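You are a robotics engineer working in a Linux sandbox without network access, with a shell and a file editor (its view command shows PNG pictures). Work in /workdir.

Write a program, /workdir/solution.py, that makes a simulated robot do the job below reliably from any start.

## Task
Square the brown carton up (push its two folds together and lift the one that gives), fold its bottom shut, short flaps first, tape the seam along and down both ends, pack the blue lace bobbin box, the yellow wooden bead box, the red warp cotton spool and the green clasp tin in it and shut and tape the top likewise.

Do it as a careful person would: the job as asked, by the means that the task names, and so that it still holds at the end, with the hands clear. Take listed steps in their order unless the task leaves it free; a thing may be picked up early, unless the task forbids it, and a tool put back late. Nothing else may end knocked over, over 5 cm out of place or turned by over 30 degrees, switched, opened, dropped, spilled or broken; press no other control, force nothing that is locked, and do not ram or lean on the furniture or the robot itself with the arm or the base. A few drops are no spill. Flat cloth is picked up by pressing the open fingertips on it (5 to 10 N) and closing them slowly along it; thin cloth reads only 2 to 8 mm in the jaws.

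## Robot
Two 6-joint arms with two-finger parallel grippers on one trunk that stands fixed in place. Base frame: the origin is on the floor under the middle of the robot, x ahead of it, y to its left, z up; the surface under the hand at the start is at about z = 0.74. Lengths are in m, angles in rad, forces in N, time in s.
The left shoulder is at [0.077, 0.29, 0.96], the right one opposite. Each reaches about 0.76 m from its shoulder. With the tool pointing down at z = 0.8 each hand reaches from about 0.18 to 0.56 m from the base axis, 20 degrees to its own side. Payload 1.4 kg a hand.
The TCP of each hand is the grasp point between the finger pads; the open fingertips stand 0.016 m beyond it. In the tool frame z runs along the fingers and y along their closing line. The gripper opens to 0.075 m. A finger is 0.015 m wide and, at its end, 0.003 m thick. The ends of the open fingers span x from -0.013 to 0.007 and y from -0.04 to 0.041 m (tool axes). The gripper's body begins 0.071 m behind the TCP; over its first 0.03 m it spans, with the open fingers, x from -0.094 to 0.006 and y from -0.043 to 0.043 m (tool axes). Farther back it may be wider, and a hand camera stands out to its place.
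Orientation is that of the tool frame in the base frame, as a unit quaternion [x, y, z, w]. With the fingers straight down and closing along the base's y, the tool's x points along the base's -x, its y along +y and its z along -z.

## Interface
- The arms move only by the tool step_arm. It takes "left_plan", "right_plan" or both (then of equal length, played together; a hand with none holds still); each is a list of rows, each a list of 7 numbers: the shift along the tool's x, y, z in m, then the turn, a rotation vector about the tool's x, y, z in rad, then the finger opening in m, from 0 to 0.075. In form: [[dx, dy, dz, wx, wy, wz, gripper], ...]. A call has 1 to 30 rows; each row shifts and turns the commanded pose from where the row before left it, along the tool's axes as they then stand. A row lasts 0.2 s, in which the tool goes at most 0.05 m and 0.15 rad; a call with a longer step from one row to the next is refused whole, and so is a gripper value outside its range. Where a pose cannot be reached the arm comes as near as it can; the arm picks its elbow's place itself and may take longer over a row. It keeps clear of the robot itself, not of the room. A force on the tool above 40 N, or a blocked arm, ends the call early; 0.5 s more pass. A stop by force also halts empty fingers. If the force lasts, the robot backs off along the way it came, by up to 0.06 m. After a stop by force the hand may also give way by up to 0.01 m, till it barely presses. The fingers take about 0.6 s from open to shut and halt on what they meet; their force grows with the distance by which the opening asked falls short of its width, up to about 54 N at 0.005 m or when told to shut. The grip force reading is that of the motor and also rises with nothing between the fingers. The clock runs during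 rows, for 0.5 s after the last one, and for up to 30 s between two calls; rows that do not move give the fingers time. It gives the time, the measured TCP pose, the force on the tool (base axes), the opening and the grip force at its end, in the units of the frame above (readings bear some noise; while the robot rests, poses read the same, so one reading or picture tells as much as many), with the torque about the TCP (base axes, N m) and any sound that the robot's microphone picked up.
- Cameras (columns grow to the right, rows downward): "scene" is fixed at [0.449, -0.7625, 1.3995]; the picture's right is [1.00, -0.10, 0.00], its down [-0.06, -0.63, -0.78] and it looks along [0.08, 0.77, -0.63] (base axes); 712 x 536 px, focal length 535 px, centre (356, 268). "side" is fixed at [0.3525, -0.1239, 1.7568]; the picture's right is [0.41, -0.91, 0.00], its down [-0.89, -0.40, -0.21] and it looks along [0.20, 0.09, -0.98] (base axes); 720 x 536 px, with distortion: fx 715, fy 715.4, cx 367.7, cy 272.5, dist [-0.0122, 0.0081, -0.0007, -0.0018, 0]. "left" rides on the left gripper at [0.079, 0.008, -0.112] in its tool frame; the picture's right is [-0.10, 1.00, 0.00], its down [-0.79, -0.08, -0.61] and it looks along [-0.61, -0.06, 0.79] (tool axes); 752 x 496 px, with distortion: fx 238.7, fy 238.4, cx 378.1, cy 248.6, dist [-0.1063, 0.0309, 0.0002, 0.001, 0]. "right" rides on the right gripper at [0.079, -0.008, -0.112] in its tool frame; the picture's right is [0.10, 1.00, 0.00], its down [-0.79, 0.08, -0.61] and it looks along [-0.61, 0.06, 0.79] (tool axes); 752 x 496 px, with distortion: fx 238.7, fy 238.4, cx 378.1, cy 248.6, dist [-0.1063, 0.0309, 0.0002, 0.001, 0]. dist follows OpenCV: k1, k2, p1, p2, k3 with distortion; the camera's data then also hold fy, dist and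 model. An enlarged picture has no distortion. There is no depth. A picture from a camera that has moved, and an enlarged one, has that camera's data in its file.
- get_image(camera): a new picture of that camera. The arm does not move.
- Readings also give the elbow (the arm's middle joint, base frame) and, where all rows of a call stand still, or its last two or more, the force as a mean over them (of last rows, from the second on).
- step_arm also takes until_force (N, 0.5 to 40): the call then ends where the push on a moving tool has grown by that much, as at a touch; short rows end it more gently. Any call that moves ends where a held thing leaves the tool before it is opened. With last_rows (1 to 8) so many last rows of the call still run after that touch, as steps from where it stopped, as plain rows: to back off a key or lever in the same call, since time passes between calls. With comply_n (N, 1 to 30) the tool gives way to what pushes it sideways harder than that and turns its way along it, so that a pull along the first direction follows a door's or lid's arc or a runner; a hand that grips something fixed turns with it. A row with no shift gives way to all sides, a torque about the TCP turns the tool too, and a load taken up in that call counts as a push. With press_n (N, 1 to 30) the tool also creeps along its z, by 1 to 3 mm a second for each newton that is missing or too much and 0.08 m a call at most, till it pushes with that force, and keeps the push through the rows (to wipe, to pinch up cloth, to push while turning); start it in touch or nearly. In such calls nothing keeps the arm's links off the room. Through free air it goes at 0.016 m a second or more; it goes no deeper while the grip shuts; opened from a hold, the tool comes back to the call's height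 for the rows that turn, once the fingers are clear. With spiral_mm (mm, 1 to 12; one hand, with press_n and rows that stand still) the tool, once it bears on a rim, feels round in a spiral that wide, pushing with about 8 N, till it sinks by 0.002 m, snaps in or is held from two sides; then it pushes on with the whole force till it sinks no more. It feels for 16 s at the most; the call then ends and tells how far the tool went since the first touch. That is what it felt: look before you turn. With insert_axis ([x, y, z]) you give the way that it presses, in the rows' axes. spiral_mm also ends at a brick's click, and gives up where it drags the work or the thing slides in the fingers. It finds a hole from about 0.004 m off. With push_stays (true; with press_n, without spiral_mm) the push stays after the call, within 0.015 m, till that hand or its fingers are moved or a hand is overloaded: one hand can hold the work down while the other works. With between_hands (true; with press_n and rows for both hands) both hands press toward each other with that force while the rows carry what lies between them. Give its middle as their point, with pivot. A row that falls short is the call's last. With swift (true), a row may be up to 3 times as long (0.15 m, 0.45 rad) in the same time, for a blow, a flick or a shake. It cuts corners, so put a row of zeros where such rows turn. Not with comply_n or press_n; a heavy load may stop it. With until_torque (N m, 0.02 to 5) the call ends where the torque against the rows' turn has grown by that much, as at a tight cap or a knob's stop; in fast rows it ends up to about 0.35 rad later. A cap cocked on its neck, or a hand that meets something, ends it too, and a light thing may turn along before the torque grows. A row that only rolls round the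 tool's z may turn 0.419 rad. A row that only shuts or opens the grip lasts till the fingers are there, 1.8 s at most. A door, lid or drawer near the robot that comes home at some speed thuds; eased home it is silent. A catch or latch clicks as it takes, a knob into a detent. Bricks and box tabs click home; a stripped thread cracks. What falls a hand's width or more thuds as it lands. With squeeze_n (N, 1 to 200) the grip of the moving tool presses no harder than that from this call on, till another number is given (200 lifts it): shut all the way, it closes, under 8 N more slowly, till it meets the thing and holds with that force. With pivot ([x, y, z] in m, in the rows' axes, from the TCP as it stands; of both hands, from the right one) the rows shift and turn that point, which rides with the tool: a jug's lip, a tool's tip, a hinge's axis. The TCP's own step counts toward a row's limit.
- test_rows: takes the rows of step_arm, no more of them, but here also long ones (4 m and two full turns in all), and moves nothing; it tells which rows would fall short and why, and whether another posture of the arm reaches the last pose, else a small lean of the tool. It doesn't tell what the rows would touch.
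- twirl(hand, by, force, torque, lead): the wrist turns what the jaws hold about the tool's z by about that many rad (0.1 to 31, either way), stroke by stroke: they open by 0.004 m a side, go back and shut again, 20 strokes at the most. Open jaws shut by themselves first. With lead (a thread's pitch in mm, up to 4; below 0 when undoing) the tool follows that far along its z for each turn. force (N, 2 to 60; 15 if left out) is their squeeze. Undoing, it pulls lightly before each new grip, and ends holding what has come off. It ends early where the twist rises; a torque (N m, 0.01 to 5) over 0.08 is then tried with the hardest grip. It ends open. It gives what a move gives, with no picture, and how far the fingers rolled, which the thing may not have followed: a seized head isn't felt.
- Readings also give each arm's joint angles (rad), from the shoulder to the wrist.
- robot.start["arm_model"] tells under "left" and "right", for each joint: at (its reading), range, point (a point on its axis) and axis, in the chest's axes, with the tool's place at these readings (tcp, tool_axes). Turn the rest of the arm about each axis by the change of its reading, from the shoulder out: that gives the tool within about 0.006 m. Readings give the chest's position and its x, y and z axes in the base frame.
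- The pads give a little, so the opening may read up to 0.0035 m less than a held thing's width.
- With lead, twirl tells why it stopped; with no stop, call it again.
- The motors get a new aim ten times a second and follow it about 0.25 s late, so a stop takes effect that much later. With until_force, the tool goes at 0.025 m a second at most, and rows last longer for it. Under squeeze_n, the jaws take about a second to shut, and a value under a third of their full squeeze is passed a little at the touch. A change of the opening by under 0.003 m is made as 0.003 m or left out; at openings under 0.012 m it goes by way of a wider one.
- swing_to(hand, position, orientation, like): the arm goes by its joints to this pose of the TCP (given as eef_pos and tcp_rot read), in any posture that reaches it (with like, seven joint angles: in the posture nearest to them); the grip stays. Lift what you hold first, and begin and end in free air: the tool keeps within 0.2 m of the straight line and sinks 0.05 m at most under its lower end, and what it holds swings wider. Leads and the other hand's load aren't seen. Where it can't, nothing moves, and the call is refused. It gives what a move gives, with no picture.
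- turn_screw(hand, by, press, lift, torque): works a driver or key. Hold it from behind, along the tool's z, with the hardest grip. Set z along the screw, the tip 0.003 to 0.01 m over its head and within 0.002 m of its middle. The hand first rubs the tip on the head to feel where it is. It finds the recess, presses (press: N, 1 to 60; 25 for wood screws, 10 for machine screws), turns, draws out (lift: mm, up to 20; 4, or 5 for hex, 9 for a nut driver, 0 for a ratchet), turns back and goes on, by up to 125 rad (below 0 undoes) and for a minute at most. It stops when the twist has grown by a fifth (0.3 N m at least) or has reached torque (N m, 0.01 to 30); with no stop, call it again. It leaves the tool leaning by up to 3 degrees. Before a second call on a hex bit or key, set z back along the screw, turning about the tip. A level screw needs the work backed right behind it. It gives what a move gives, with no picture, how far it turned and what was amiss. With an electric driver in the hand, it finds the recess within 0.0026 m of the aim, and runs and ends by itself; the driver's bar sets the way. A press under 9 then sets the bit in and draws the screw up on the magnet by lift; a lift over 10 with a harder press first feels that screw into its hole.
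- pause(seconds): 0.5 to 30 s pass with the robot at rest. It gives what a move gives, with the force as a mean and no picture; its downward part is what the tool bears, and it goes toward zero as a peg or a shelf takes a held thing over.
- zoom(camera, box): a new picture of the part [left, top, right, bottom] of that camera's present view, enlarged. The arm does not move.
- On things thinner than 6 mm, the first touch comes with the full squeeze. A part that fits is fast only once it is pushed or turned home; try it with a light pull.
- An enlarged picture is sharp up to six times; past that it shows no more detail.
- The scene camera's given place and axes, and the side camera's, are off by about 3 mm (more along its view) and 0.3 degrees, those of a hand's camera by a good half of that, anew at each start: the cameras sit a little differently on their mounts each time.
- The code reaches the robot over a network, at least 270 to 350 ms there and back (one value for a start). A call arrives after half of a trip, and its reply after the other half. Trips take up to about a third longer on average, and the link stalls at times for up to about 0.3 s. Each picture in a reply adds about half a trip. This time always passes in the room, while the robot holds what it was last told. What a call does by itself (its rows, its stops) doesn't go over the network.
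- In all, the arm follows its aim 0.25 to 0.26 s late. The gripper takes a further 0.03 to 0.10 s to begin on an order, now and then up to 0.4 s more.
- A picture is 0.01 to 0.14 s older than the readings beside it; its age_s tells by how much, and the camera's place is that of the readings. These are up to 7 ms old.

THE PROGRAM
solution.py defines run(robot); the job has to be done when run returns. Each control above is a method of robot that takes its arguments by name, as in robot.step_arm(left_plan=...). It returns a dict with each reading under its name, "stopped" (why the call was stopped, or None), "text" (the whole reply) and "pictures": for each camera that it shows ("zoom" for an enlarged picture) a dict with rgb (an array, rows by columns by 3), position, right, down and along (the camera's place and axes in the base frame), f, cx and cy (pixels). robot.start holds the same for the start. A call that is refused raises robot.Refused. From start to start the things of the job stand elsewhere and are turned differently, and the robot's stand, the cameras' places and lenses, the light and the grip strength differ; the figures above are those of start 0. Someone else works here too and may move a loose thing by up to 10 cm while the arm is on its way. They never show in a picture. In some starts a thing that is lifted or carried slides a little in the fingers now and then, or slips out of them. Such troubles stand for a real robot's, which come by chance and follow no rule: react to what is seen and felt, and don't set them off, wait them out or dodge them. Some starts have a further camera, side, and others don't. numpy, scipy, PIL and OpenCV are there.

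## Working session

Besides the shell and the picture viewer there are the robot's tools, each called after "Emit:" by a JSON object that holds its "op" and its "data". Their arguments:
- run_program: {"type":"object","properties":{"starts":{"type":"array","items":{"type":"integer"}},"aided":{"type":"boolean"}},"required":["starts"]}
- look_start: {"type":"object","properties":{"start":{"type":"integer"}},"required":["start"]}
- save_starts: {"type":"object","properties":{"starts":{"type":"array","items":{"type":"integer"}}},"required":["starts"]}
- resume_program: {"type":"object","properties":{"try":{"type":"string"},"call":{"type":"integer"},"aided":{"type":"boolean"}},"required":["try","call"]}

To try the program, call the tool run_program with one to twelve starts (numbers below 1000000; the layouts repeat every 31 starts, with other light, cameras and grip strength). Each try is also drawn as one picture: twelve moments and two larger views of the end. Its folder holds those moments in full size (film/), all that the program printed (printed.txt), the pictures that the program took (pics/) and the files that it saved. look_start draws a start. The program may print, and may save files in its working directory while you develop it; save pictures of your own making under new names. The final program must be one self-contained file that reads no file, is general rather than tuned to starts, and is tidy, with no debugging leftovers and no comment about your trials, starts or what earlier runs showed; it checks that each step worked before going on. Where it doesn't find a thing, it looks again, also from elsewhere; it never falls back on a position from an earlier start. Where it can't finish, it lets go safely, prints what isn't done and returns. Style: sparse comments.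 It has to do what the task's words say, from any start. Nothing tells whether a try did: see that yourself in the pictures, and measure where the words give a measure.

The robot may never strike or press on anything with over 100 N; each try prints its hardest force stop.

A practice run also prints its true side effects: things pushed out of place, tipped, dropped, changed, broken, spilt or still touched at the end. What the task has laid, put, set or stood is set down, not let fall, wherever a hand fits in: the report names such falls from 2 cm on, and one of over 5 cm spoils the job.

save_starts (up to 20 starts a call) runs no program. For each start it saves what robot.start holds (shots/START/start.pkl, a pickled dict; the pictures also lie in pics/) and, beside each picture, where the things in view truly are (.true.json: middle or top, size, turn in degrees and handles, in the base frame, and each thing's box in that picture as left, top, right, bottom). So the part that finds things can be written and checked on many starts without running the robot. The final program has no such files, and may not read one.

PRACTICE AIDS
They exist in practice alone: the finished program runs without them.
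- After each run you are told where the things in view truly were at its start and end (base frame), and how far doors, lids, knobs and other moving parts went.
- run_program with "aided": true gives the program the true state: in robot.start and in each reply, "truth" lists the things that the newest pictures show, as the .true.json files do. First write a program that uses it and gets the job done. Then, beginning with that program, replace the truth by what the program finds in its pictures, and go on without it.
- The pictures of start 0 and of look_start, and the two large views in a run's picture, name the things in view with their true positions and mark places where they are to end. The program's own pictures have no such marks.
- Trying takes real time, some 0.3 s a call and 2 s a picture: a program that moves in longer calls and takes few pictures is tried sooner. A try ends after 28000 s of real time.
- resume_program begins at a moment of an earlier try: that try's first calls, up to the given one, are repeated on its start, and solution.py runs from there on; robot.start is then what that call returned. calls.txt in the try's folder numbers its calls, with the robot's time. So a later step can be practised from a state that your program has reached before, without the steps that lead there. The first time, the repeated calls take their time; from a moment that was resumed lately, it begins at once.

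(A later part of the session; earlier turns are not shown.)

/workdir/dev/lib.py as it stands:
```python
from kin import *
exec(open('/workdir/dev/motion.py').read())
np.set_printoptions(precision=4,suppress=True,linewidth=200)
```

```bash
cd /workdir/src; cat a_base.py b_arm.py c_geo.py
```

```text
import numpy as np
import cv2
from scipy import ndimage
from scipy.linalg import block_diag
from scipy.spatial import ConvexHull
from scipy.spatial.transform import Rotation as Rot

TABLE = 0.74
UP = np.array([0.0, 0.0, 1.0])
HANDS = ('left', 'right')
OPEN = 0.075
TIP = 0.016
rad = np.radians


class Trouble(Exception):
    pass


def vec(*a):
    return np.array(a, float)


def unit(v):
    v = np.asarray(v, float)
    return v / np.linalg.norm(v)


def rot(axis, angle):
    return Rot.from_rotvec(unit(axis) * angle).as_matrix()


def frame(z, x):
    """Tool axes with the fingers along z and the camera side as near to x as can be."""
    z = unit(z)
    x = unit(np.asarray(x, float) - z * (z @ x))
    return np.column_stack([x, np.cross(z, x), z])


def heading(a):
    return vec(np.cos(a), np.sin(a), 0)


def bearing(v):
    return np.arctan2(v[1], v[0])


def wrap(a, period=2 * np.pi):
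    return (a + period / 2) % period - period / 2


def mix(a, b, angle):
    return np.cos(angle) * a + np.sin(angle) * b


class Pose:
    def __init__(self, p, R):
        self.p = np.array(p, float)
        self.R = np.array(R, float)

    def __mul__(self, o):
        return Pose(self.p + self.R @ o.p, self.R @ o.R)

    def __call__(self, x):
        return np.asarray(x, float) @ self.R.T + self.p

    def inv(self):
        return Pose(-self.R.T @ self.p, self.R.T)

    def shifted(self, d):
        return Pose(self.p + d, self.R)

    def back(self, d):
        return Pose(self.p - d * self.R[:, 2], self.R)

    def turned(self, axis, angle, about=None):
        r = rot(axis, angle)
        c = self.p if about is None else np.asarray(about, float)
        return Pose(c + r @ (self.p - c), r @ self.R)

    def toward(self, o, t):
        w = Rot.from_matrix(self.R.T @ o.R).as_rotvec()
        return Pose(self.p + t * (o.p - self.p), self.R @ Rot.from_rotvec(t * w).as_matrix())

    def gap(self, o):
        return np.linalg.norm(o.p - self.p), Rot.from_matrix(self.R.T @ o.R).magnitude()

    @property
    def yaw(self):
        return bearing(self.R[:, 0])


def flat_pose(p, yaw):
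    return Pose(p, rot(UP, yaw))


def tip_pose(tip, z, x):
    return Pose(tip, frame(z, x)).back(TIP)


# ---------------------------------------------------------------- arms

SIDE = {'left': -1, 'right': 1}
UPPER, FORE, CRANK = 0.264, np.hypot(0.245, 0.06), np.arctan2(0.06, 0.245)
LINK, REACH, OFFSET = 0.074, 0.1663, 0.044
LOW = vec(-2.583, -1.536, 0.035, -1.536, 0.035, -2.059)
HIGH = vec(3.019, 2.059, 3.054, 1.536, 3.107, 2.059)
STIFFNESS = vec(320, 320, 320, 18, 12, 10)
LEVEL = np.array([[0, 0, 1], [0, 1, 0], [-1, 0, 0.0]])


def shoulder(hand):
    return vec(0.06, -0.3 * SIDE[hand], 0.96)


def rot_y(a):
    c, s = np.cos(a), np.sin(a)
    return np.array([[c, 0, s], [0, 1, 0], [-s, 0, c]])


def rot_z(a):
    c, s = np.cos(a), np.sin(a)
    return np.array([[c, -s, 0], [s, c, 0], [0, 0, 1]])


def joints(hand, pose):
    """Joint angles for a tool pose, and how far they are from the nearest limit."""
    s = SIDE[hand]
    w = pose((-OFFSET, 0, -REACH)) - shoulder(hand)
    azimuth = bearing(w)
    local = rot_z(-azimuth) @ pose.R
    z = local[:, 2]
    yaw = np.arcsin(np.clip(z[1], -1, 1))
    pitch = wrap(np.arctan2(-z[2], z[0]) - 1) + 1
    roll = bearing(((rot_y(pitch) @ rot_z(yaw) @ LEVEL).T @ local)[:, 0])
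    a, b = np.hypot(w[0], w[1]) - 0.02 - LINK * np.cos(pitch), w[2] + LINK * np.sin(pitch)
    d = np.hypot(a, b)
    bend = np.arccos(np.clip((d * d - UPPER ** 2 - FORE ** 2) / (2 * UPPER * FORE), -1, 1))
    lean = np.arctan2(a, b) - np.arctan2(FORE * np.sin(bend), UPPER + FORE * np.cos(bend))
    q = vec(s * azimuth, lean, bend + CRANK, pitch - lean - bend - CRANK + np.pi / 2, np.pi / 2 - s * yaw, s * roll)
    return q, min((q - LOW).min(), (HIGH - q).min(), 10 * (UPPER + FORE - d))


def chain(hand, q):
    """Elbow, pitch joint, wrist and tool pose for joint angles."""
    s = SIDE[hand]
    pitch = q[1] + q[2] + q[3] - np.pi / 2
    out = heading(s * q[0])
    elbow = shoulder(hand) + 0.02 * out + UPPER * mix(UP, out, q[1])
    knuckle = elbow + FORE * mix(UP, out, q[1] + q[2] - CRANK)
    wrist = knuckle + LINK * mix(out, -UP, pitch)
    R = rot_z(s * q[0]) @ rot_y(pitch) @ rot_z(s * (np.pi / 2 - q[4])) @ LEVEL @ rot_z(s * q[5])
    return elbow, knuckle, wrist, Pose(wrist + R @ (OFFSET, 0, REACH), R)


def tool(hand, q):
    return chain(hand, q)[3]


def margin(hand, poses):
    return min(joints(hand, p)[1] for p in poses)


def eased(hand, pose, room=rad(8)):
    """The pose, pitched about the fingertips as little as it takes to lie well within reach."""
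    across = np.cross(UP, pose.p - shoulder(hand))
    options = [pose.turned(across, rad(a), pose((0, 0, TIP))) for a in sorted(range(-60, 61, 2), key=abs)]
    return max(options, key=lambda p: min(joints(hand, p)[1], room))


def within_reach(hand, pose):
    return pose if joints(hand, pose)[1] > rad(1) else eased(hand, pose, rad(2))


def leaning(hand, pose, force, at=None):
    """The command under which the soft arm, held at pose, pushes with force at a point."""
    q = joints(hand, pose)[0]
    local = pose.inv()(pose((0, 0, TIP)) if at is None else at)
    here = tool(hand, q)(local)
    torque = vec(*[(tool(hand, q + 1e-4 * e)(local) - here) @ force / 1e-4 for e in np.eye(6)])
    return tool(hand, q + torque / STIFFNESS)


def actual(hand, pose, fault):
    """Where a hand truly is, given its reading and its faults: joint zeros, shoulder shift and tool shift."""
    true = tool(hand, joints(hand, pose)[0] + fault[:6])
    return Pose(true(fault[9:]) + fault[6:9], true.R)


def nominal(hand, pose, fault):
    q = joints(hand, Pose(pose(-fault[9:]) - fault[6:9], pose.R))[0] - fault[:6]
    return tool(hand, np.clip(q, np.maximum(LOW + 0.025, vec(-9, -9, CRANK + 0.2, -9, -9, -9)), HIGH - 0.025))


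class Arms:
    """Moves the hands by true poses."""

    def __init__(self, robot):
        self.robot = robot
        self.state = robot.start
        self.fault = {h: np.zeros(12) for h in HANDS}
        self.sent = {h: self.reading(h) for h in HANDS}
        self.cmd = dict(self.sent)
        self.grip = {h: OPEN for h in HANDS}
        self.astray = set()

    def reading(self, hand):
        return Pose(self.state[hand + '_eef_pos'], Rot.from_quat(self.state[hand + '_tcp_rot']).as_matrix())

    def read(self, hand):
        return actual(hand, self.reading(hand), self.fault[hand])

    def force(self, hand):
        return np.array(self.state[hand + '_ft_force'])

    def opening(self, hand):
        return self.state[hand + '_opening']

    def correct(self, hand, fault):
        self.fault[hand] = fault
        self.cmd[hand] = actual(hand, self.sent[hand], fault)

    def send(self, track, **options):
        plans = {}
        for h, poses in track.items():
            steps = [a.inv() * b for a, b in zip([self.sent[h]] + poses, poses)]
            plans[h + '_plan'] = [[*map(float, s.p), *map(float, Rot.from_matrix(s.R).as_rotvec()), float(self.grip[h])]
                                  for s in steps]
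            self.sent[h] = poses[-1]
        self.state = self.robot.step_arm(**plans, **options)
        stopped = self.state['stopped']
        for h in HANDS:
            if stopped or h + ' hand out of reach' in self.state['text']:
                self.sent[h] = self.reading(h)
                self.astray.add(h)
            self.cmd[h] = actual(h, self.sent[h], self.fault[h])
        return stopped

    def follow(self, ways, between, step, turn, grip, rest, **options):
        self.grip.update(grip or {})
        for h in grip or {}:
            ways.setdefault(h, [self.cmd[h]])
        track, last = {h: [self.sent[h]] for h in ways}, dict(self.cmd)
        for k in range(max(map(len, ways.values()))):
            goals = {h: within_reach(h, w[min(k, len(w) - 1)]) for h, w in ways.items()}
            legs = {h: between(h, last[h], goals[h]) for h in ways}
            n = 1
            while True:
                rows = {h: track[h][-1:] + [nominal(h, leg(i / n), self.fault[h]) for i in range(1, n + 1)] for h, leg in legs.items()}
                worst = max(max(d / step, a / turn) for r in rows.values() for d, a in map(Pose.gap, r, r[1:]))
                if worst <= 1.0001:
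                    break
                if n > 150:
                    raise Trouble('no smooth way for an arm')
                n = max(n + 1, int(n * worst))
            last = goals
            for h in ways:
                track[h] += rows[h][1:]
        track = {h: t[1:] + t[-1:] * rest for h, t in track.items()}
        for i in range(0, max(map(len, track.values())), 30):
            stopped = self.send({h: t[i:i + 30] for h, t in track.items()}, **options)
            if stopped:
                return stopped
        return None

    @staticmethod
    def ways(left, right):
        return {h: [w] if isinstance(w, Pose) else list(w) for h, w in zip(HANDS, (left, right)) if w is not None}

    def move(self, left=None, right=None, step=0.025, turn=0.12, grip=None, rest=0, **options):
        """Straight legs through the given poses; both hands keep in step."""
        return self.follow(self.ways(left, right), lambda h, a, b: lambda t: a.toward(b, t),
                           step, turn, grip, rest, **options)

    def travel(self, left=None, right=None, step=0.048, turn=0.145, grip=None, rest=0, **options):
        """Like move, with each leg even in the joint angles."""
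        def between(h, a, b):
            qa, qb = joints(h, a)[0], joints(h, b)[0]
            return lambda t: a if t == 0 else b if t == 1 else tool(h, qa + t * (qb - qa))
        return self.follow(self.ways(left, right), between, step, turn, grip, rest, **options)

    def reset(self, hand):
        """In free air: makes the robot's commanded pose a known one again."""
        pose = self.reading(hand)
        self.state = self.robot.swing_to(hand=hand, position=pose.p.tolist(),
                                         orientation=Rot.from_matrix(pose.R).as_quat().tolist(),
                                         like=list(self.state[hand + '_joint angles']))
        self.sent[hand] = pose
        self.correct(hand, self.fault[hand])
        self.astray.discard(hand)

    def feel(self, **poses):
        """Lowers fingertips from just above poses until they bear; gives the height errors found."""
        self.move(**{h: p.shifted(0.008 * UP) for h, p in poses.items()}, step=0.02)
        found = {}
        for depth in np.arange(0.002, 0.025, 0.005):
            todo = {h: p.shifted(-depth * UP) for h, p in poses.items() if h not in found}
            self.move(**todo, rest=1)
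            for h in todo:
                if self.read(h).p[2] - todo[h].p[2] > 0.0055:
                    found[h] = self.read(h).p[2] - poses[h].p[2]
            if len(found) == len(poses):
                return found
        raise Trouble('a fingertip found nothing to stand on')

    def jaws(self, rest=2, **grip):
        return self.move(grip=grip, rest=rest)




# ---------------------------------------------------------------- room for the hands

PLATFORM = flat_pose((-0.03, 0, 0.8), 0), (0.2, 0.43, 0.05)


def hand_balls(opening=0.0):
    """The hand as balls (x, y, z, radius) in the tool frame."""
    balls = []
    for s in (-1, 1):
        y = s * opening / 2
        balls += [(x, y + s * r, z, r) for z, r, xs in ((0.013, 0.002, (0.005, -0.011)), (-0.005, 0.004, (0.003, -0.013)),
                                                        (-0.025, 0.006, (0.001, -0.022)), (-0.045, 0.007, (0, -0.02, -0.04)),
                                                        (-0.063, 0.008, (-0.001, -0.035, -0.07))) for x in xs]
        balls += [(x, s * 0.031, -0.085, 0.013) for x in (-0.006, -0.044, -0.082)]
    balls += [(x, 0, -0.085, 0.013) for x in (-0.006, -0.082)]
    balls += [(-0.044, 0, z, 0.033) for z in (-0.115, -0.14)] + [(-0.044, 0, -0.17, 0.045)]
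    balls += [(0.079, 0, -0.112, 0.02), (0.05, 0, -0.12, 0.008), (0.025, 0, -0.127, 0.008), (0, 0, -0.133, 0.008)]
    return np.array(balls)


def placed(pose, balls):
    return np.column_stack([pose(balls[:, :3]), balls[:, 3]])


def arm_balls(hand, pose, opening=0.0):
    elbow, knuckle, wrist, _ = chain(hand, joints(hand, pose)[0])
    links = [(*(knuckle + t * (elbow - knuckle)), 0.042) for t in np.linspace(0, 1, 5)] + [(*(knuckle + wrist) / 2, 0.045)]
    links += [(*(elbow + t * (shoulder(hand) - elbow)), 0.045) for t in (0.2, 0.4, 0.6, 0.8, 1)]
    return np.vstack([placed(pose, hand_balls(opening)), links])


def clear_of_box(balls, pose, half):
    d = np.abs(pose.inv()(balls[:, :3])) - half
    return (np.linalg.norm(np.maximum(d, 0), axis=1) + np.minimum(d.max(axis=1), 0) - balls[:, 3]).min()


def clear_of_balls(a, b):
    return (np.linalg.norm(a[:, None, :3] - b[None, :, :3], axis=2) - a[:, None, 3] - b[None, :, 3]).min()


def clear_of_room(balls, boxes):
    return min([(balls[:, 2] - balls[:, 3]).min() - TABLE] + [clear_of_box(balls, *b) for b in boxes])


def route(hand, start, goal, boxes, other, opening, load=None):
    """Poses to pass on the way, even in the joint angles, that keep clear of the boxes and the other arm."""
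    def room(pose):
        balls = arm_balls(hand, pose, opening)
        if load is not None:
            balls = np.vstack([balls, placed(pose, load)])
        return min(clear_of_room(balls, boxes), clear_of_balls(balls, other))

    ends = [(p.p, room(p)) for p in (start, goal)]

    def worst(way):
        q = [joints(hand, p)[0] for p in [start] + way]
        found = 1.0
        for a, b in zip(q, q[1:]):
            for t in np.linspace(0, 1, 3 + int(np.abs(b - a).max() / 0.12))[1:]:
                pose = tool(hand, a + t * (b - a))
                need = min([0.035] + [c + 0.25 * np.linalg.norm(pose.p - p) - 0.004 for p, c in ends])
                found = min(found, room(pose) - need)
        return found

    def lifted(pose, up, home):
        return eased(hand, pose.shifted(up * UP + home * unit((shoulder(hand) - pose.p) * (1, 1, 0))))

    options = [[goal]]
    for up, home in (0.05, 0), (0.1, 0), (0.15, 0.03), (0.2, 0.06), (0.1, 0.1), (0.25, 0.1):
        top = max(start.p[2], goal.p[2]) + up - 0.05
        a, b = [lifted(p, max(top - p.p[2], up / 2), home) for p in (start, goal)]
        middle = lifted(tool(hand, (joints(hand, start)[0] + joints(hand, goal)[0]) / 2), up, home)
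        options += [w for w in ([middle, goal], [a, goal], [b, goal], [a, b, goal], [a, middle, b, goal]) if margin(hand, w[:-1]) > 0]
    best, most = None, -1.0
    for way in options:
        found = worst(way)
        if found > most:
            best, most = way, found
        if most >= 0:
            break
    return best, most


def go(A, boxes, grip=None, load=None, **goals):
    """Takes the hands through free air to their goals."""
    ways = {}
    for h, goal in goals.items():
        other = HANDS[1 - HANDS.index(h)]
        balls = np.vstack([arm_balls(other, p, A.grip[other]) for p in (A.cmd[other], goals.get(other, A.cmd[other]))])
        ways[h], room = route(h, A.cmd[h], goal, boxes, balls, max(A.grip[h], (grip or {}).get(h, 0)), load)
        log('   route', h, len(ways[h]), round(room, 3))
    return A.travel(**ways, grip=grip)
```

```bash
cd /workdir/src; cat d_eye.py e_find.py
```

```text
# ---------------------------------------------------------------- pictures

def camera_pose(pic):
    return Pose(pic['position'], Rot.from_matrix(np.column_stack([pic['right'], pic['down'], pic['along']])).as_matrix())


def nudge(x):
    return Pose(x[:3], Rot.from_rotvec(x[3:6]).as_matrix())


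class View:
    """A picture, with colours scaled to make the table grey, and the balls that hide parts of it."""

    def __init__(self, pic, pose, balls, name='', slack=(0.002, 0.007)):
        self.pose, self.balls, self.name, self.slack = pose, balls, name, np.repeat(slack, 3)
        self.focal = vec(pic['f'], pic.get('fy', pic['f']))
        self.centre = vec(pic['cx'], pic['cy']) - 0.5
        self.dist = pic.get('dist', (0,) * 5)
        self.rgb = np.asarray(pic['rgb'], np.float32)
        spots = np.array([(x, y, TABLE) for x in np.arange(0.33, 0.63, 0.015) for y in np.arange(-0.55, 0.4, 0.015)])
        colours = self.sample(self.rgb, self.project(spots[self.sees(spots)])) + 1
        colours = colours[np.abs(np.log(colours / colours[:, 1:2])).max(axis=1) < 0.3]
        self.grey = np.median(colours, axis=0) if len(colours) > 15 else vec(110, 115, 110)

    def project(self, points, pose=None):
        q = (pose or self.pose).inv()(points)
        xy = q[..., :2] / np.maximum(q[..., 2:], 0.3 * np.linalg.norm(q, axis=-1, keepdims=True))
        k1, k2, p1, p2, k3 = self.dist
        r = (xy ** 2).sum(axis=-1, keepdims=True)
        xy = xy * (1 + r * (k1 + r * (k2 + r * k3)) + 2 * xy @ vec(p2, p1)[:, None]) + r * vec(p2, p1)
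        return xy * self.focal + self.centre

    def sees(self, points):
        uv = self.project(points)
        inside = ((uv > 3) & (uv < vec(*self.rgb.shape[1::-1]) - 4)).all(axis=1)
        rays = points - self.pose.p
        length = np.linalg.norm(rays, axis=1, keepdims=True)
        centres = self.balls[:, :3] - self.pose.p
        along = rays / length @ centres.T
        hidden = (along > 0) & (along < length) & ((centres ** 2).sum(axis=1) - along ** 2 < self.balls[:, 3] ** 2)
        return inside & ~hidden.any(axis=1) & (rays @ self.pose.R[:, 2] > 0.35 * length[:, 0])

    @staticmethod
    def sample(image, uv):
        if not uv.size:
            return np.zeros(uv.shape[:-1] + image.shape[2:])
        grid = uv.reshape(len(uv), -1, 2).astype(np.float32)
        return cv2.remap(image, grid, None, cv2.INTER_LINEAR, borderMode=cv2.BORDER_REPLICATE).reshape(uv.shape[:-1] + image.shape[2:])


def struck(planes, origin, rays):
    """Where rays enter a convex solid, in ray lengths; infinite for a miss."""
    slope = rays @ planes[:, :3].T
    t = -(planes[:, :3] @ origin + planes[:, 3]) / np.where(np.abs(slope) < 1e-12, 1e-12, slope)
    enter, leave = np.where(slope < 0, t, 0).max(axis=1), np.where(slope < 0, np.inf, t).min(axis=1)
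    return np.where(enter < leave, enter, np.inf)


def outline(view, pose, solids, others=(), spacing=4):
    """Points on the outline of convex solids, as weights of their corners, and the outward direction in the picture."""
    eye, corners = pose.p, np.vstack(solids)
    hulls = [ConvexHull(s) for s in solids]
    ends, shares, outs, first = [], [], [], 0
    for solid, hull in zip(solids, hulls):
        front = hull.equations[:, :3] @ eye + hull.equations[:, 3] > 0
        for face, k in zip(*np.nonzero(front[:, None] & ~front[hull.neighbors])):
            pair = np.delete(hull.simplices[face], k)
            a, b = solid[pair] - eye
            n = int(np.linalg.norm(unit(a) - unit(b)) * view.focal[0] / spacing + 0.6)
            out = unit(np.cross(a, b))
            ends += [first + pair] * n
            shares += list((np.arange(n) + 0.5) / max(n, 1))
            outs += [out * np.sign(out @ (eye - solid.mean(axis=0)))] * n
        first += len(solid)
    weights = np.zeros((len(ends), len(corners)))
    if not ends:
        return weights, np.zeros((0, 2))
    ends, shares = np.array(ends), np.array(shares)
    weights[np.arange(len(ends))[:, None], ends] = np.column_stack([1 - shares, shares])
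    points = weights @ corners
    beside = points - eye + np.array(outs) * np.linalg.norm(points - eye, axis=1, keepdims=True) * 1.2 / view.focal[0]
    keep = view.sees(view.pose(pose.inv()(points)))
    for hull in hulls:
        keep &= np.isinf(struck(hull.equations, eye, beside))
    for solid in others:
        keep &= struck(ConvexHull(solid).equations, eye, beside) > 0.97
    uv = view.project(points, pose)
    along = view.project(points + 0.01 * (corners[ends[:, 1]] - corners[ends[:, 0]]), pose) - uv
    normal = along[:, ::-1] * (1, -1) / (np.linalg.norm(along, axis=1, keepdims=True) + 1e-12)
    normal *= np.sign(((view.project(eye + beside, pose) - uv) * normal).sum(axis=1, keepdims=True))
    return weights[keep], normal[keep]


def edge_profiles(view, uv, normal, paint, reach):
    """How much the picture looks like an outer edge of that paint, at half-pixel steps across the outline."""
    steps = np.arange(-reach - 2, reach + 2.1, 0.5)
    spots = uv[:, None] + steps[:, None] * normal[:, None]
    side = normal[:, None, ::-1] * (1, -1)
    colour = sum(view.sample(view.rgb, spots + k * side) for k in (-1.3, 0, 1.3)) / 3 / view.grey
    hue = (colour[:, 2:] + colour[:, :-2]) @ paint.tint / ((colour[:, 2:] + colour[:, :-2]).mean(axis=2) + 0.15)
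    gate = ndimage.maximum_filter1d(hue[:, :-6] - hue[:, 6:], 7, axis=1)
    rise = np.linalg.norm(colour[:, 2:-6] + colour[:, 3:-5] - colour[:, 5:-3] - colour[:, 6:-2], axis=2)
    return np.clip((gate - 0.15) / 0.25, 0, 1) * (rise / (ndimage.maximum_filter1d(rise, 7, axis=1) + 1e-6)) ** 4


class Fit:
    """Fits numbers, and a little slack in each camera's place, to outlines in pictures.

    shapes(x) lists (solids, paint, other solids); place(x, view) is that view's camera pose."""

    def __init__(self, views, shapes, guess, spread, place=lambda x, view: view.pose):
        self.views, self.shapes, self.place, self.size = views, shapes, place, len(guess)
        self.guess = np.concatenate([guess, np.zeros(6 * len(views))])
        self.spread = np.concatenate([spread] + [v.slack for v in views])
        self.all = self.guess.copy()
        self.error = np.array(spread, float)
        self.hits = self.counts = np.zeros((len(views), 1))

    @property
    def x(self):
        return self.all[:self.size]

    @property
    def support(self):
        return self.hits.sum() / (self.counts.sum() + 10)

    def slack(self, k):
        return self.all[self.size + 6 * k:self.size + 6 * k + 6]

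    def camera(self, k, x=None):
        return self.place(self.x if x is None else x, self.views[k]) * nudge(self.slack(k))

    def linearise(self, reach):
        tried = [self.x] + list(self.x + 1e-3 * np.diag(self.spread[:self.size]))
        shapes = [self.shapes(x) for x in tried]
        corners = [np.vstack([s for solids, _, _ in parts for s in solids]) for parts in shapes]
        slopes, edges, owners = [], [], []
        for k, view in enumerate(self.views):
            pose = self.camera(k)
            marks = [outline(view, pose, solids, others) for solids, _, others in shapes[0]]
            weights, normals = block_diag(*[w for w, _ in marks]), np.vstack([n for _, n in marks])
            part = np.repeat(np.arange(len(marks)), [len(n) for _, n in marks])
            points = weights @ corners[0]
            uv = view.project(points, pose)
            shifted = [view.project(weights @ c, self.camera(k, x)) for c, x in zip(corners[1:], tried[1:])]
            shifted += [view.project(points, pose * nudge(1e-3 * d)) for d in np.diag(view.slack)]
            slope = np.zeros((len(uv), len(self.all)))
            slope[:, np.r_[:self.size, self.size + 6 * k:self.size + 6 * k + 6]] = ((np.array(shifted) - uv) * normals).sum(axis=2).T * 1e3
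            slopes.append(slope)
            edges += [edge_profiles(view, uv[part == i], normals[part == i], paint, reach) for i, (_, paint, _) in enumerate(shapes[0])]
            owners.append(part + k * len(marks))
        return np.vstack(slopes), np.vstack(edges), np.concatenate(owners), len(shapes[0])

    def improve(self, reach, search=False):
        slopes, edges, owners, parts = self.linearise(reach)
        count, size = slopes.shape
        steps = np.arange(-reach, reach + 0.1, 0.5)
        known = (self.all - self.guess) / self.spread

        def struck_edges(moves, blur):
            wide = ndimage.maximum_filter1d(edges, 2 * int(2 * blur) + 1, axis=1)
            index = np.rint((moves @ slopes.T + reach) * 2).astype(int)
            return wide[np.arange(count), np.clip(index, 0, len(steps) - 1)] * ((index >= 0) & (index < len(steps)))

        def descend(move, widest):
            for width in np.geomspace(widest, 1.0, 8):
                pull = edges * np.exp(-0.5 * ((steps - (slopes @ move)[:, None]) / width) ** 2)
                mass = pull.sum(axis=1) + 1e-9
                weight = mass / (mass + 1) / (3 + width ** 2)
                normal = slopes.T * weight @ slopes + np.eye(size)
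                move = np.linalg.solve(normal, slopes.T @ (weight * (pull @ steps) / mass) - known)
            return move, normal

        tries = [descend(np.zeros(size), reach / 3)]
        if search and count:
            moves = np.zeros((3000, size))
            moves[:, :self.size] = np.random.default_rng(0).normal(size=(3000, self.size)) - known[:self.size]
            best = np.argsort(-struck_edges(moves, reach / 10).sum(axis=1))[:6]
            tries += [descend(m, reach / 8 + 1) for m in moves[best]]
        moves = np.array([m for m, _ in tries])
        hits = struck_edges(moves, 1)
        k = np.argmax(hits.sum(axis=1) - 1.5 * ((moves + known) ** 2).sum(axis=1))
        self.all = self.all + moves[k] * self.spread
        self.error = (np.sqrt(np.diag(np.linalg.inv(tries[k][1]))) * self.spread)[:self.size]
        self.hits, self.counts = [np.bincount(owners, w, len(self.views) * parts).reshape(-1, parts) for w in (hits[k], None)]
        return self

    def solve(self, reach=30):
        return self.improve(reach, True).improve(max(reach // 3, 6), True).improve(5)


# ---------------------------------------------------------------- shapes

class Paint:
    """A range of hues (degrees) and saturations, against the table's grey."""

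    def __init__(self, hue, width, least, most=9):
        self.hue, self.width, self.least, self.most = rad(hue), rad(width), least, most
        self.tint = 1.15 * np.cos(self.hue - rad([0, 120, 240]))

    def covers(self, colours):
        mean = colours.mean(axis=-1, keepdims=True)
        chroma = (colours - mean) / (mean + 0.08)
        hue = np.arctan2(chroma @ (0, 0.866, -0.866), chroma @ (1, -0.5, -0.5))
        depth = np.linalg.norm(chroma, axis=-1)
        return (np.abs(wrap(hue - self.hue)) < self.width) & (depth > self.least) & (depth < self.most)


BROWN, TAPE, YELLOW = Paint(30, 10, 0.2, 0.52), Paint(28, 8, 0.52), Paint(45, 9, 0.45)
RED, GREEN, BLUE = Paint(2, 13, 0.45), Paint(135, 35, 0.2), Paint(-141, 25, 0.2)
CUBE = np.array([(x, y, z) for x in (-1, 1) for y in (-1, 1) for z in (-1, 1)], float)


def block(centre, half):
    return CUBE * half + centre


def drum(centre, radius, half, bevel=0.0, sides=14):
    rings = [(radius, half - bevel)] + [(radius - bevel, half)] * (bevel > 0)
    return np.array([heading(2 * np.pi * k / sides) * r * 1.012 + s * z * UP for k in range(sides) for r, z in rings for s in (-1, 1)]) + centre


def flat_carton():
    def sheet(length, a, b):
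        return np.array([(x, y, z + t) for x in (-length, length) for y, z in (a, b) for t in (-0.0015, 0.0015)])
    return [sheet(0.12, (-0.028, 0.0015), (0.17, 0.0015)), sheet(0.117, (-0.17, 0.0065), (-0.032, 0.0017)),
            sheet(0.117, (0.032, 0.0095), (0.17, 0.0047)), sheet(0.12, (-0.17, 0.01), (0.028, 0.01))]


ITEMS = {'blue lace bobbin box': (BLUE, (0.115, 0.04, 0.028)), 'yellow wooden bead box': (YELLOW, (0.075, 0.05, 0.036)),
         'red warp cotton spool': (RED, (0.047, 0.047, 0.043)), 'green clasp tin': (GREEN, (0.049, 0.049, 0.035))}
GUN_MIDDLE = flat_pose((0.1415, -0.0505, 0.029), 0)


def item_shape(name):
    length, width, height = ITEMS[name][1]
    if length > width:
        return block((0, 0, height / 2), vec(length, width, height) / 2)
    return drum((0, 0, height / 2), width / 2 - 0.0005, height / 2, 0.004 if 'spool' in name else 0.0)


def gun_parts():
    """Roll and handle; the origin is the roller's middle, x runs from the handle to it."""
    roll = drum((-0.105, 0.058, -0.0005), 0.0525, 0.0262, sides=20)
    handle = block((-0.23, 0.0334, 0.002), (0.0646, 0.009, 0.015))
    return [([roll], TAPE, [handle]), ([handle], RED, [roll])]


def moved(pose, parts):
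    return [([pose(s) for s in solids], paint, [pose(s) for s in others]) for solids, paint, others in parts]


SHAPES = {'carton': [(flat_carton(), BROWN, [])], 'gun': moved(GUN_MIDDLE, gun_parts()),
          **{name: [([item_shape(name)], paint, [])] for name, (paint, _) in ITEMS.items()}}


# ---------------------------------------------------------------- finding things

CELL = 0.005
GRID = np.stack(np.meshgrid(np.arange(0.1, 0.95, CELL), np.arange(-0.8, 0.6, CELL), indexing='ij'), axis=-1)
FAULT_SPREAD = vec(0.008, 0.015, 0.02, 0.035, 0.025, 0.045, 0.008, 0.008, 0.008, 0.004, 0.004, 0.004)
SURVEY = {'left': rad([(26, 8, 94, 62, 86, -51), (-1, 10, 109, 44, 54, -87), (81, 9, 134, 36, 145, -93),
                       (75, -1, 140, 13, 136, -83), (-8, -23, 147, 44, 40, 87), (37, 27, 86, 54, 90, 40)]),
          'right': rad([(18, 10, 100, 59, 94, -33), (7, 5, 124, 33, 77, -85), (62, -29, 147, 58, 139, -102),
                        (40, -7, 114, 61, 130, 14), (-15, 31, 88, 76, 52, 93), (-30, -2, 151, 8, 39, 96)])}


def on_table(x):
    return flat_pose((x[0], x[1], TABLE), x[2])


def numbers(pose):
    return vec(pose.p[0], pose.p[1], pose.yaw)


class Plan:
    """The table from above, put together from several views."""

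    def __init__(self, views, height=0.02):
        points = np.dstack([GRID, np.full(GRID.shape[:2], TABLE + height)])
        self.colours = [v.sample(v.rgb, v.project(points)) / v.grey for v in views]
        self.weights = [v.sees(points.reshape(-1, 3)).reshape(GRID.shape[:2]) * v.focal[0] ** 2 * max(v.pose.p[2] - TABLE - height, 0)
                        / np.linalg.norm(points - v.pose.p, axis=2) ** 3 for v in views]
        self.known = sum(self.weights) > 0

    def share(self, test):
        return (sum(w * test(c) for c, w in zip(self.colours, self.weights)) / (sum(self.weights) + 1e-9)).astype(np.float32)

    def spots(self, name, many=3):
        """The likeliest places of a thing, best first."""
        shares = [self.share(paint.covers) for _, paint, _ in SHAPES[name]]
        span = int(max(np.linalg.norm(s[:, :2], axis=1).max() for solids, _, _ in SHAPES[name] for s in solids) / CELL) + 6
        yaws = np.arange(0, 2 * np.pi if name == 'gun' else np.pi, rad(6 if name in ('gun', 'carton') else 18))
        scores = np.zeros((len(yaws), *GRID.shape[:2]))
        for score, yaw in zip(scores, yaws):
            for share, (solids, _, _) in zip(shares, SHAPES[name]):
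                inside = np.zeros((2 * span + 1,) * 2, np.uint8)
                corners = flat_pose((0, 0, 0), yaw)(np.vstack(solids))[:, 1::-1] / CELL + span
                cv2.fillConvexPoly(inside, cv2.convexHull(np.rint(corners).astype(np.int32)), 1)
                around = cv2.dilate(inside, np.ones((11, 11))) - inside
                score += cv2.filter2D(share, -1, inside / inside.sum() - around / around.sum(), borderType=cv2.BORDER_CONSTANT)
        best = scores.max(axis=0)
        peaks = np.argwhere((best == ndimage.maximum_filter(best, 15)) & (best > 0.04))
        peaks = sorted(map(tuple, peaks), key=lambda p: -best[p])[:many]
        return [on_table((*GRID[p], yaws[scores[:, p[0], p[1]].argmax()])) for p in peaks]


def slots_side(views, pose):
    """The flat carton's pose, turned so that the slots of its upper layer lie on its left half."""
    def darkness(y):
        total = 0
        for v in views:
            line = pose([(x, y, 0.01) for x in (-0.11, -0.09, -0.07, 0.07, 0.09, 0.11)])
            across = line[v.sees(line)][:, None] + np.arange(-0.012, 0.0121, 0.001)[:, None] * pose.R[:, 1]
            light = v.sample(v.rgb, v.project(across))[..., 0]
            total += (1 - light.min(axis=1) / (np.median(light, axis=1) + 1)).sum()
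        return total
    return pose if darkness(0.03) > darkness(-0.03) else pose.turned(UP, np.pi)


def locate(views, parts, guess, spread=(0.015, 0.15), reach=24):
    fit = Fit(views, lambda x: moved(flat_pose((x[0], x[1], guess.p[2]), x[2]), parts), numbers(guess), np.repeat(spread, (2, 1))).solve(reach)
    return flat_pose((*fit.x[:2], guess.p[2]), fit.x[2]), fit


def find(views, name, plan=None):
    """The thing's pose on the table, or None."""
    plan = plan or Plan(views)
    best, most = None, 0.4
    for guess in plan.spots(name):
        pose, fit = locate(views, SHAPES[name], guess, (0.012, 0.2))
        if name == 'carton':
            pose, fit = locate(views, SHAPES[name], slots_side(views, pose), (0.005, 0.03), 8)
        log('   find', name, numbers(pose), round(fit.support, 2), int(fit.hits.sum()))
        if fit.support > most and fit.hits.sum() > 15:
            best, most = pose, fit.support
        if most > 0.6:
            break
    return best


class Robot(Arms):
    """The arms and the cameras, and where the things are."""

    def __init__(self, robot):
        super().__init__(robot)
        pictures = robot.start['pictures']
        self.mount = {h: self.reading(h).inv() * camera_pose(pictures[h]) for h in HANDS}
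        self.fixed = {c: (camera_pose(p), (0.003, 0.005)) for c, p in pictures.items() if c not in HANDS}
        self.things = {}
        self.load = {h: np.zeros((0, 4)) for h in HANDS}

    def view(self, camera, pic):
        balls = {h: np.vstack([arm_balls(h, self.read(h), self.opening(h)), placed(self.read(h), self.load[h])]) for h in HANDS}
        if camera in self.fixed:
            pose, slack = self.fixed[camera]
            return View(pic, pose, np.vstack(list(balls.values())) + (0, 0, 0, 0.018), camera, slack)
        pose = self.read(camera) * self.mount[camera]
        own = balls.pop(camera)
        own = own[np.linalg.norm(own[:, :3] - pose.p, axis=1) > own[:, 3] + 0.078] + (0, 0, 0, 0.008)
        view = View(pic, pose, np.vstack([own, balls.popitem()[1] + (0, 0, 0, 0.018)]), camera)
        view.reading = self.reading(camera)
        return view

    def look(self, *cameras):
        return [self.view(c, self.robot.get_image(camera=c)['pictures'][c]) for c in cameras]

    def aim(self, view, fault):
        return actual(view.name, view.reading, fault) * self.mount[view.name]

    def adopt(self, hand, fault, views):
        self.correct(hand, fault)
        for v in views:
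            if v.name == hand:
                pose = self.aim(v, fault)
                v.balls, v.pose = placed(pose * v.pose.inv(), v.balls), pose

    def calibrate(self, views):
        """Finds the things, and from their outlines in all views the faults of the arms."""
        carton = Plan(views, 0.01).spots('carton')
        if not carton:
            raise Trouble('no flat carton is in sight')
        x, spread = numbers(carton[0]), (0.012, 0.012, 0.06)
        for h in 'right', 'left':
            fit = Fit([v for v in views if v.name == h or v.name in self.fixed], lambda x: moved(on_table(x), SHAPES['carton']),
                      np.r_[x, np.zeros(12)], np.r_[spread, FAULT_SPREAD],
                      lambda x, v: self.aim(v, x[3:]) if v.name == h else v.pose).solve(42)
            log('   arm', h, fit.x, fit.support)
            x, spread = fit.x[:3], (0.004, 0.004, 0.015)
            self.adopt(h, fit.x[3:], views)
        plan = Plan(views)
        found = {name: pose for name in SHAPES if (pose := find(views, name, plan))}
        if 'carton' not in found:
            raise Trouble('the flat carton is not seen clearly')
        faults = lambda x, h: x[12:24] if h == 'right' else x[:12]
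        fit = Fit(views, lambda x: [p for k, name in enumerate(found) for p in moved(on_table(x[24 + 3 * k:]), SHAPES[name])],
                  np.r_[np.zeros(24), np.ravel([numbers(p) for p in found.values()])],
                  np.r_[FAULT_SPREAD, FAULT_SPREAD, (0.02, 0.02, 0.1) * len(found)],
                  lambda x, v: self.aim(v, faults(x, v.name)) if v.name in HANDS else v.pose)
        fit.all[:24] = np.r_[self.fault['left'], self.fault['right']]
        fit.improve(12).improve(6).improve(4)
        log('   all', fit.x[:12], fit.x[12:24], round(fit.support, 2), (fit.hits.sum(axis=1) / (fit.counts.sum(axis=1) + 1)).round(2))
        for h in HANDS:
            self.adopt(h, faults(fit.x, h), views)
        for k, v in enumerate(views):
            if v.name in self.fixed:
                self.fixed[v.name] = fit.camera(k), (0.0015, 0.0015)
        self.things.update({name: on_table(fit.x[24 + 3 * k:]) for k, name in enumerate(found)})
        return fit

    def survey(self):
        views = [self.view(c, pic) for c, pic in self.robot.start['pictures'].items()]
        for left, right in zip(SURVEY['left'], SURVEY['right']):
            go(self, [PLATFORM, (flat_pose((0.5, 0, TABLE), 0), (0.5, 0.8, 0.06))], left=tool('left', left), right=tool('right', right))
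            views += self.look(*HANDS)
        return views
```

```bash
cd /workdir/src; cat dev.py fake.py lib.py x_t.py
```

```text
# ---- dev only
import pickle, base64, zlib
np.set_printoptions(precision=4, suppress=True, linewidth=200)
LOG = open('log.txt', 'w')
REC = []


def log(*a):
    print(*a, file=LOG, flush=True)


class Proxy:
    def __init__(self, robot, n=0):
        self._r = robot
        self.n = n
        self.start = robot.start
        self.Refused = robot.Refused
        self.truth = {}; self.now = {}
        self._take(robot.start)

    def _take(self, r):
        t = r.get('truth')
        if t:
            t = t['things'] if isinstance(t, dict) else t
            self.now = {x['name']: x for x in t}
            self.truth.update(self.now)

    def __getattr__(self, name):
        f = getattr(self._r, name)
        def call(**kw):
            r = f(**kw)
            self.n += 1
            self._take(r)
            return r
        return call


_send = Arms.send


def send(self, track, **options):
    for h, t in track.items():
        m = margin(h, t)
        if m < 0.026:
            k = int(np.argmin([joints(h, p)[1] for p in t]))
            log('   !!MARGIN', h, round(np.degrees(m), 1), 'row', k, np.round(np.degrees(joints(h, t[k])[0])))
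    aim = {h: actual(h, t[-1], self.fault[h]) for h, t in track.items()}
    stopped = _send(self, track, **options)
    REC.append((self.robot.n, {h: (c.p, c.R) for h, c in self.cmd.items()}, {k: v for k, v in self.state.items() if k != 'pictures'}))
    extra = [l[:110] for l in self.state['text'].split('\n') if not l.startswith(('time', 'left_', 'right_', 'chest', 'stops so')) and 'joints allow' not in l]
    for h in track:
        m = self.read(h)
        i = lambda v: ' '.join(f'{x:.0f}' for x in v)
        log(f"#{self.robot.n} t{self.state['time']:.0f} {h[0]} [{i(m.p * 1000)}] e[{i((m.p - aim[h].p) * 1000)}|"
            f"{i(np.degrees(Rot.from_matrix(m.R @ aim[h].R.T).as_rotvec()))}] F[{i(self.force(h))}] o{self.opening(h) * 1000:.1f}", extra or '')
        extra = None
    return stopped


Arms.send = send


def show(arms, cam='scene', at=None, size=0.2):
    r = arms.robot
    if at is not None:
        c = CAMS[cam]
        q = np.array([c['right'], c['down'], c['along']]) @ (np.asarray(at) - c['position'])
        x, y, w = c['cx'] + c['f'] * q[0] / q[2], c['cy'] + c['f'] * q[1] / q[2], c['f'] * size / q[2]
        H, W = c['shape']
        x, y = np.clip(x, w, W - w), np.clip(y, 0.75 * w, H - 0.75 * w)
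        r.zoom(camera=cam, box=[int(x - w), int(y - 0.75 * w), int(x + w), int(y + 0.75 * w)])
    else:
        r.get_image(camera=cam)
    th = getattr(r, 'now', {})
    short = lambda n: ''.join(w[0] for w in n.split()[2:4])
    log(f'   PIC{r.n}', ' '.join(f"{short(n)}={t['now']:.0f}" for n, t in sorted(th.items()) if 'now' in t and 'carton' in n),
        *[f"{n[-6:]}{t['centre']} {t.get('yaw', '')} {t.get('tilt', '')}" for n, t in sorted(th.items()) if n in ('brown carton', 'red tape gun')])
    return th


CAMS = {}


def begin(robot, packed=None):
    """Returns the robot and a dict of saved variables."""
    if packed is None:
        arms = Robot(Proxy(robot))
        for k, c in robot.start['pictures'].items():
            CAMS[k] = {**{a: b for a, b in c.items() if a != 'rgb'}, 'shape': c['rgb'].shape[:2]}
        return arms, {}
    n, state, cams, truth, saved = loads(zlib.decompress(base64.b64decode(packed)))
    arms = Robot.__new__(Robot)
    arms.__dict__.update(state)
    arms.robot, arms.state = Proxy(robot, n), robot.start
    arms.robot.truth = truth
    CAMS.update(cams)
    return arms, saved


def dumps(x):
    import io
    class P(pickle.Pickler):
        def persistent_id(self, o):
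            if isinstance(o, type) and globals().get(o.__name__) is o:
                return o.__name__
    f = io.BytesIO(); P(f, protocol=2).dump(x)
    return f.getvalue()


def loads(b):
    import io
    class U(pickle.Unpickler):
        def persistent_load(self, name):
            return globals()[name]
    return U(io.BytesIO(b)).load()


def mark(arms, name, **saved):
    if not REC or REC[-1][0] != arms.robot.n:
        arms.move(right=arms.cmd['right'])
    data = (arms.robot.n, {k: v for k, v in arms.__dict__.items() if k not in ('robot', 'state')}, CAMS, arms.robot.truth, saved)
    open(f'ck_{name}.txt', 'w').write(base64.b64encode(zlib.compress(dumps(data))).decode())
    pickle.dump(REC, open('rec.pkl', 'wb'))
    log(f'== MARK {name} call {arms.robot.n}')



_view = Robot.view
VIEWS = []


def view(self, camera, pic):
    v = _view(self, camera, pic)
    VIEWS.append((self.robot.n, camera, {k: x for k, x in self.state.items() if k not in ('pictures', 'truth', 'arm_model')},
                  {k: x for k, x in pic.items() if k != 'rgb'}, v.pose.p, v.pose.R, v.balls, dict(self.robot.now)))
    pickle.dump(VIEWS, open('views.pkl', 'wb'))
    return v


Robot.view = view

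FAKE = False
"""Dry run of solution.py on a perfect robot: catches typos and reach problems."""
import sys,pickle,json,os,numpy as np
from scipy.spatial.transform import Rotation as Rot
os.makedirs('/tmp/fake',exist_ok=True); os.chdir('/tmp/fake')
s=int(sys.argv[1]); ns={'__name__':'solution'}
exec(open('/workdir/solution.py').read(),ns)
class R:
    class Refused(Exception): pass
    def __init__(r):
        r.start=pickle.load(open(f'/workdir/shots/{s}/start.pkl','rb'))
        r.start['truth']=[t for c in r.start['pictures'] for t in json.load(open(f'/workdir/shots/{s}/pics/000_{c}.true.json'))['things']]
        r.st={k:v for k,v in r.start.items() if k not in('pictures','truth')}; r.st['text']=''
        if ns.get('CK'):
            cmd=ns['loads'](ns['zlib'].decompress(ns['base64'].b64decode(ns['CK'])))[1]['sent']
            for h,P in cmd.items(): r.st[h+'_eef_pos']=r.start[h+'_eef_pos']=P.p; r.st[h+'_tcp_rot']=r.start[h+'_tcp_rot']=Rot.from_matrix(P.R).as_quat()
    def step_arm(r,**k):
        for h in('left','right'):
            p=np.array(r.st[h+'_eef_pos']);Q=Rot.from_quat(r.st[h+'_tcp_rot'])
            for w in k.get(h+'_plan',[]):
                assert np.linalg.norm(w[:3])<=.0501 and np.linalg.norm(w[3:6])<=.1501,w
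                p=p+Q.apply(w[:3]);Q=Q*Rot.from_rotvec(w[3:6]);r.st[h+'_opening']=w[6]
            r.st[h+'_eef_pos']=p;r.st[h+'_tcp_rot']=Q.as_quat()
        r.st['time']+=.85+.2*len(k.get('left_plan',k.get('right_plan')))
        return dict(r.st)
    def swing_to(r,**k): return dict(r.st)
    def pause(r,seconds): r.st['time']+=seconds; return dict(r.st)
    def get_image(r,camera): return {'pictures':{camera:r.start['pictures'][camera]},'truth':r.start['truth']}
    def zoom(r,camera,box): return {'pictures':{'zoom':r.start['pictures'][camera]},'truth':r.start['truth']}
ns['Arms'].feel=lambda self,**p:(self.move(**p),{h:0 for h in p})[1]
ns['FAKE']=True
if len(sys.argv)>2: exec(sys.argv[2],ns)
ns['run'](R())
L=open('log.txt').read().split('\n')
print('\n'.join(l for l in L if '!!' in l or 'MARK' in l)); print([l for l in L if l.startswith('#')][-1])
import sys, json, glob, pickle, os
from PIL import Image
for f in sorted(glob.glob('/workdir/src/[a-w]_*.py')):
    exec(compile(open(f).read(), f, 'exec'))
np.set_printoptions(precision=4,suppress=True,linewidth=200)
deg=np.degrees
def log(*a): pass
def load(path):
    c=json.load(open(path[:-4]+'.json')); c['rgb']=np.array(Image.open(path).convert('RGB')); return c
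def start_of(s):
    st=pickle.load(open(f'/workdir/shots/{s}/start.pkl','rb'))
    return st,{t['name']:t for c in st['pictures'] for t in json.load(open(f'/workdir/shots/{s}/pics/000_{c}.true.json'))['things']}
def read(st,h): return Pose(st[h+'_eef_pos'],Rot.from_quat(st[h+'_tcp_rot']).as_matrix())
def flat_true(T):
    t=T['brown carton back wall']; v=-unit(vec(*t['axis'][:2],0)); u=np.cross(v,UP)
    a,b=[vec(*T[f'brown carton back {n} flap']['centre']) for n in('bottom','top')] if 'brown carton back top flap' in T and 'brown carton back bottom flap' in T else (0*v,v)
    return flat_pose(vec(*t['centre'][:2],TABLE)-0.07*u,bearing(v))
def overlay(sights,scale=1):
    ims={}
    for view,pose,solids,tint,others in sights:
        im=ims.setdefault(id(view),cv2.resize(view.rgb.astype(np.uint8),None,fx=scale,fy=scale,interpolation=cv2.INTER_CUBIC))
        w,n=outline(view,pose,solids,others)
        if not len(w): continue
        uv=view.project(w@np.vstack(solids),pose); e=edge_profiles(view,uv,n,tint,1).max(axis=1)
        for p,g in zip(uv,e): cv2.circle(im,tuple(int(v) for v in ((p+0.5)*scale-0.5)*16),16,(0,255,0) if g>0.5 else (255,0,255),-1,cv2.LINE_AA,4)
    return list(ims.values())
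def sheet(ims,cols,w,path='/tmp/m.png'):
    ims=[cv2.resize(i,(w,int(w*i.shape[0]/i.shape[1])),interpolation=cv2.INTER_AREA) for i in ims]; h=max(i.shape[0] for i in ims)
    W=np.zeros((h*((len(ims)+cols-1)//cols),w*cols,3),np.uint8)
    for k,i in enumerate(ims): W[k//cols*h:k//cols*h+i.shape[0],k%cols*w:k%cols*w+w]=i
    Image.fromarray(W).save(path)
def run(robot):
    A, S = begin(robot, CK)
    views = A.survey()
    if not FAKE: A.calibrate(views)
    for n, p in A.things.items():
        log(n, numbers(p))
    mark(A, 'cal')
```

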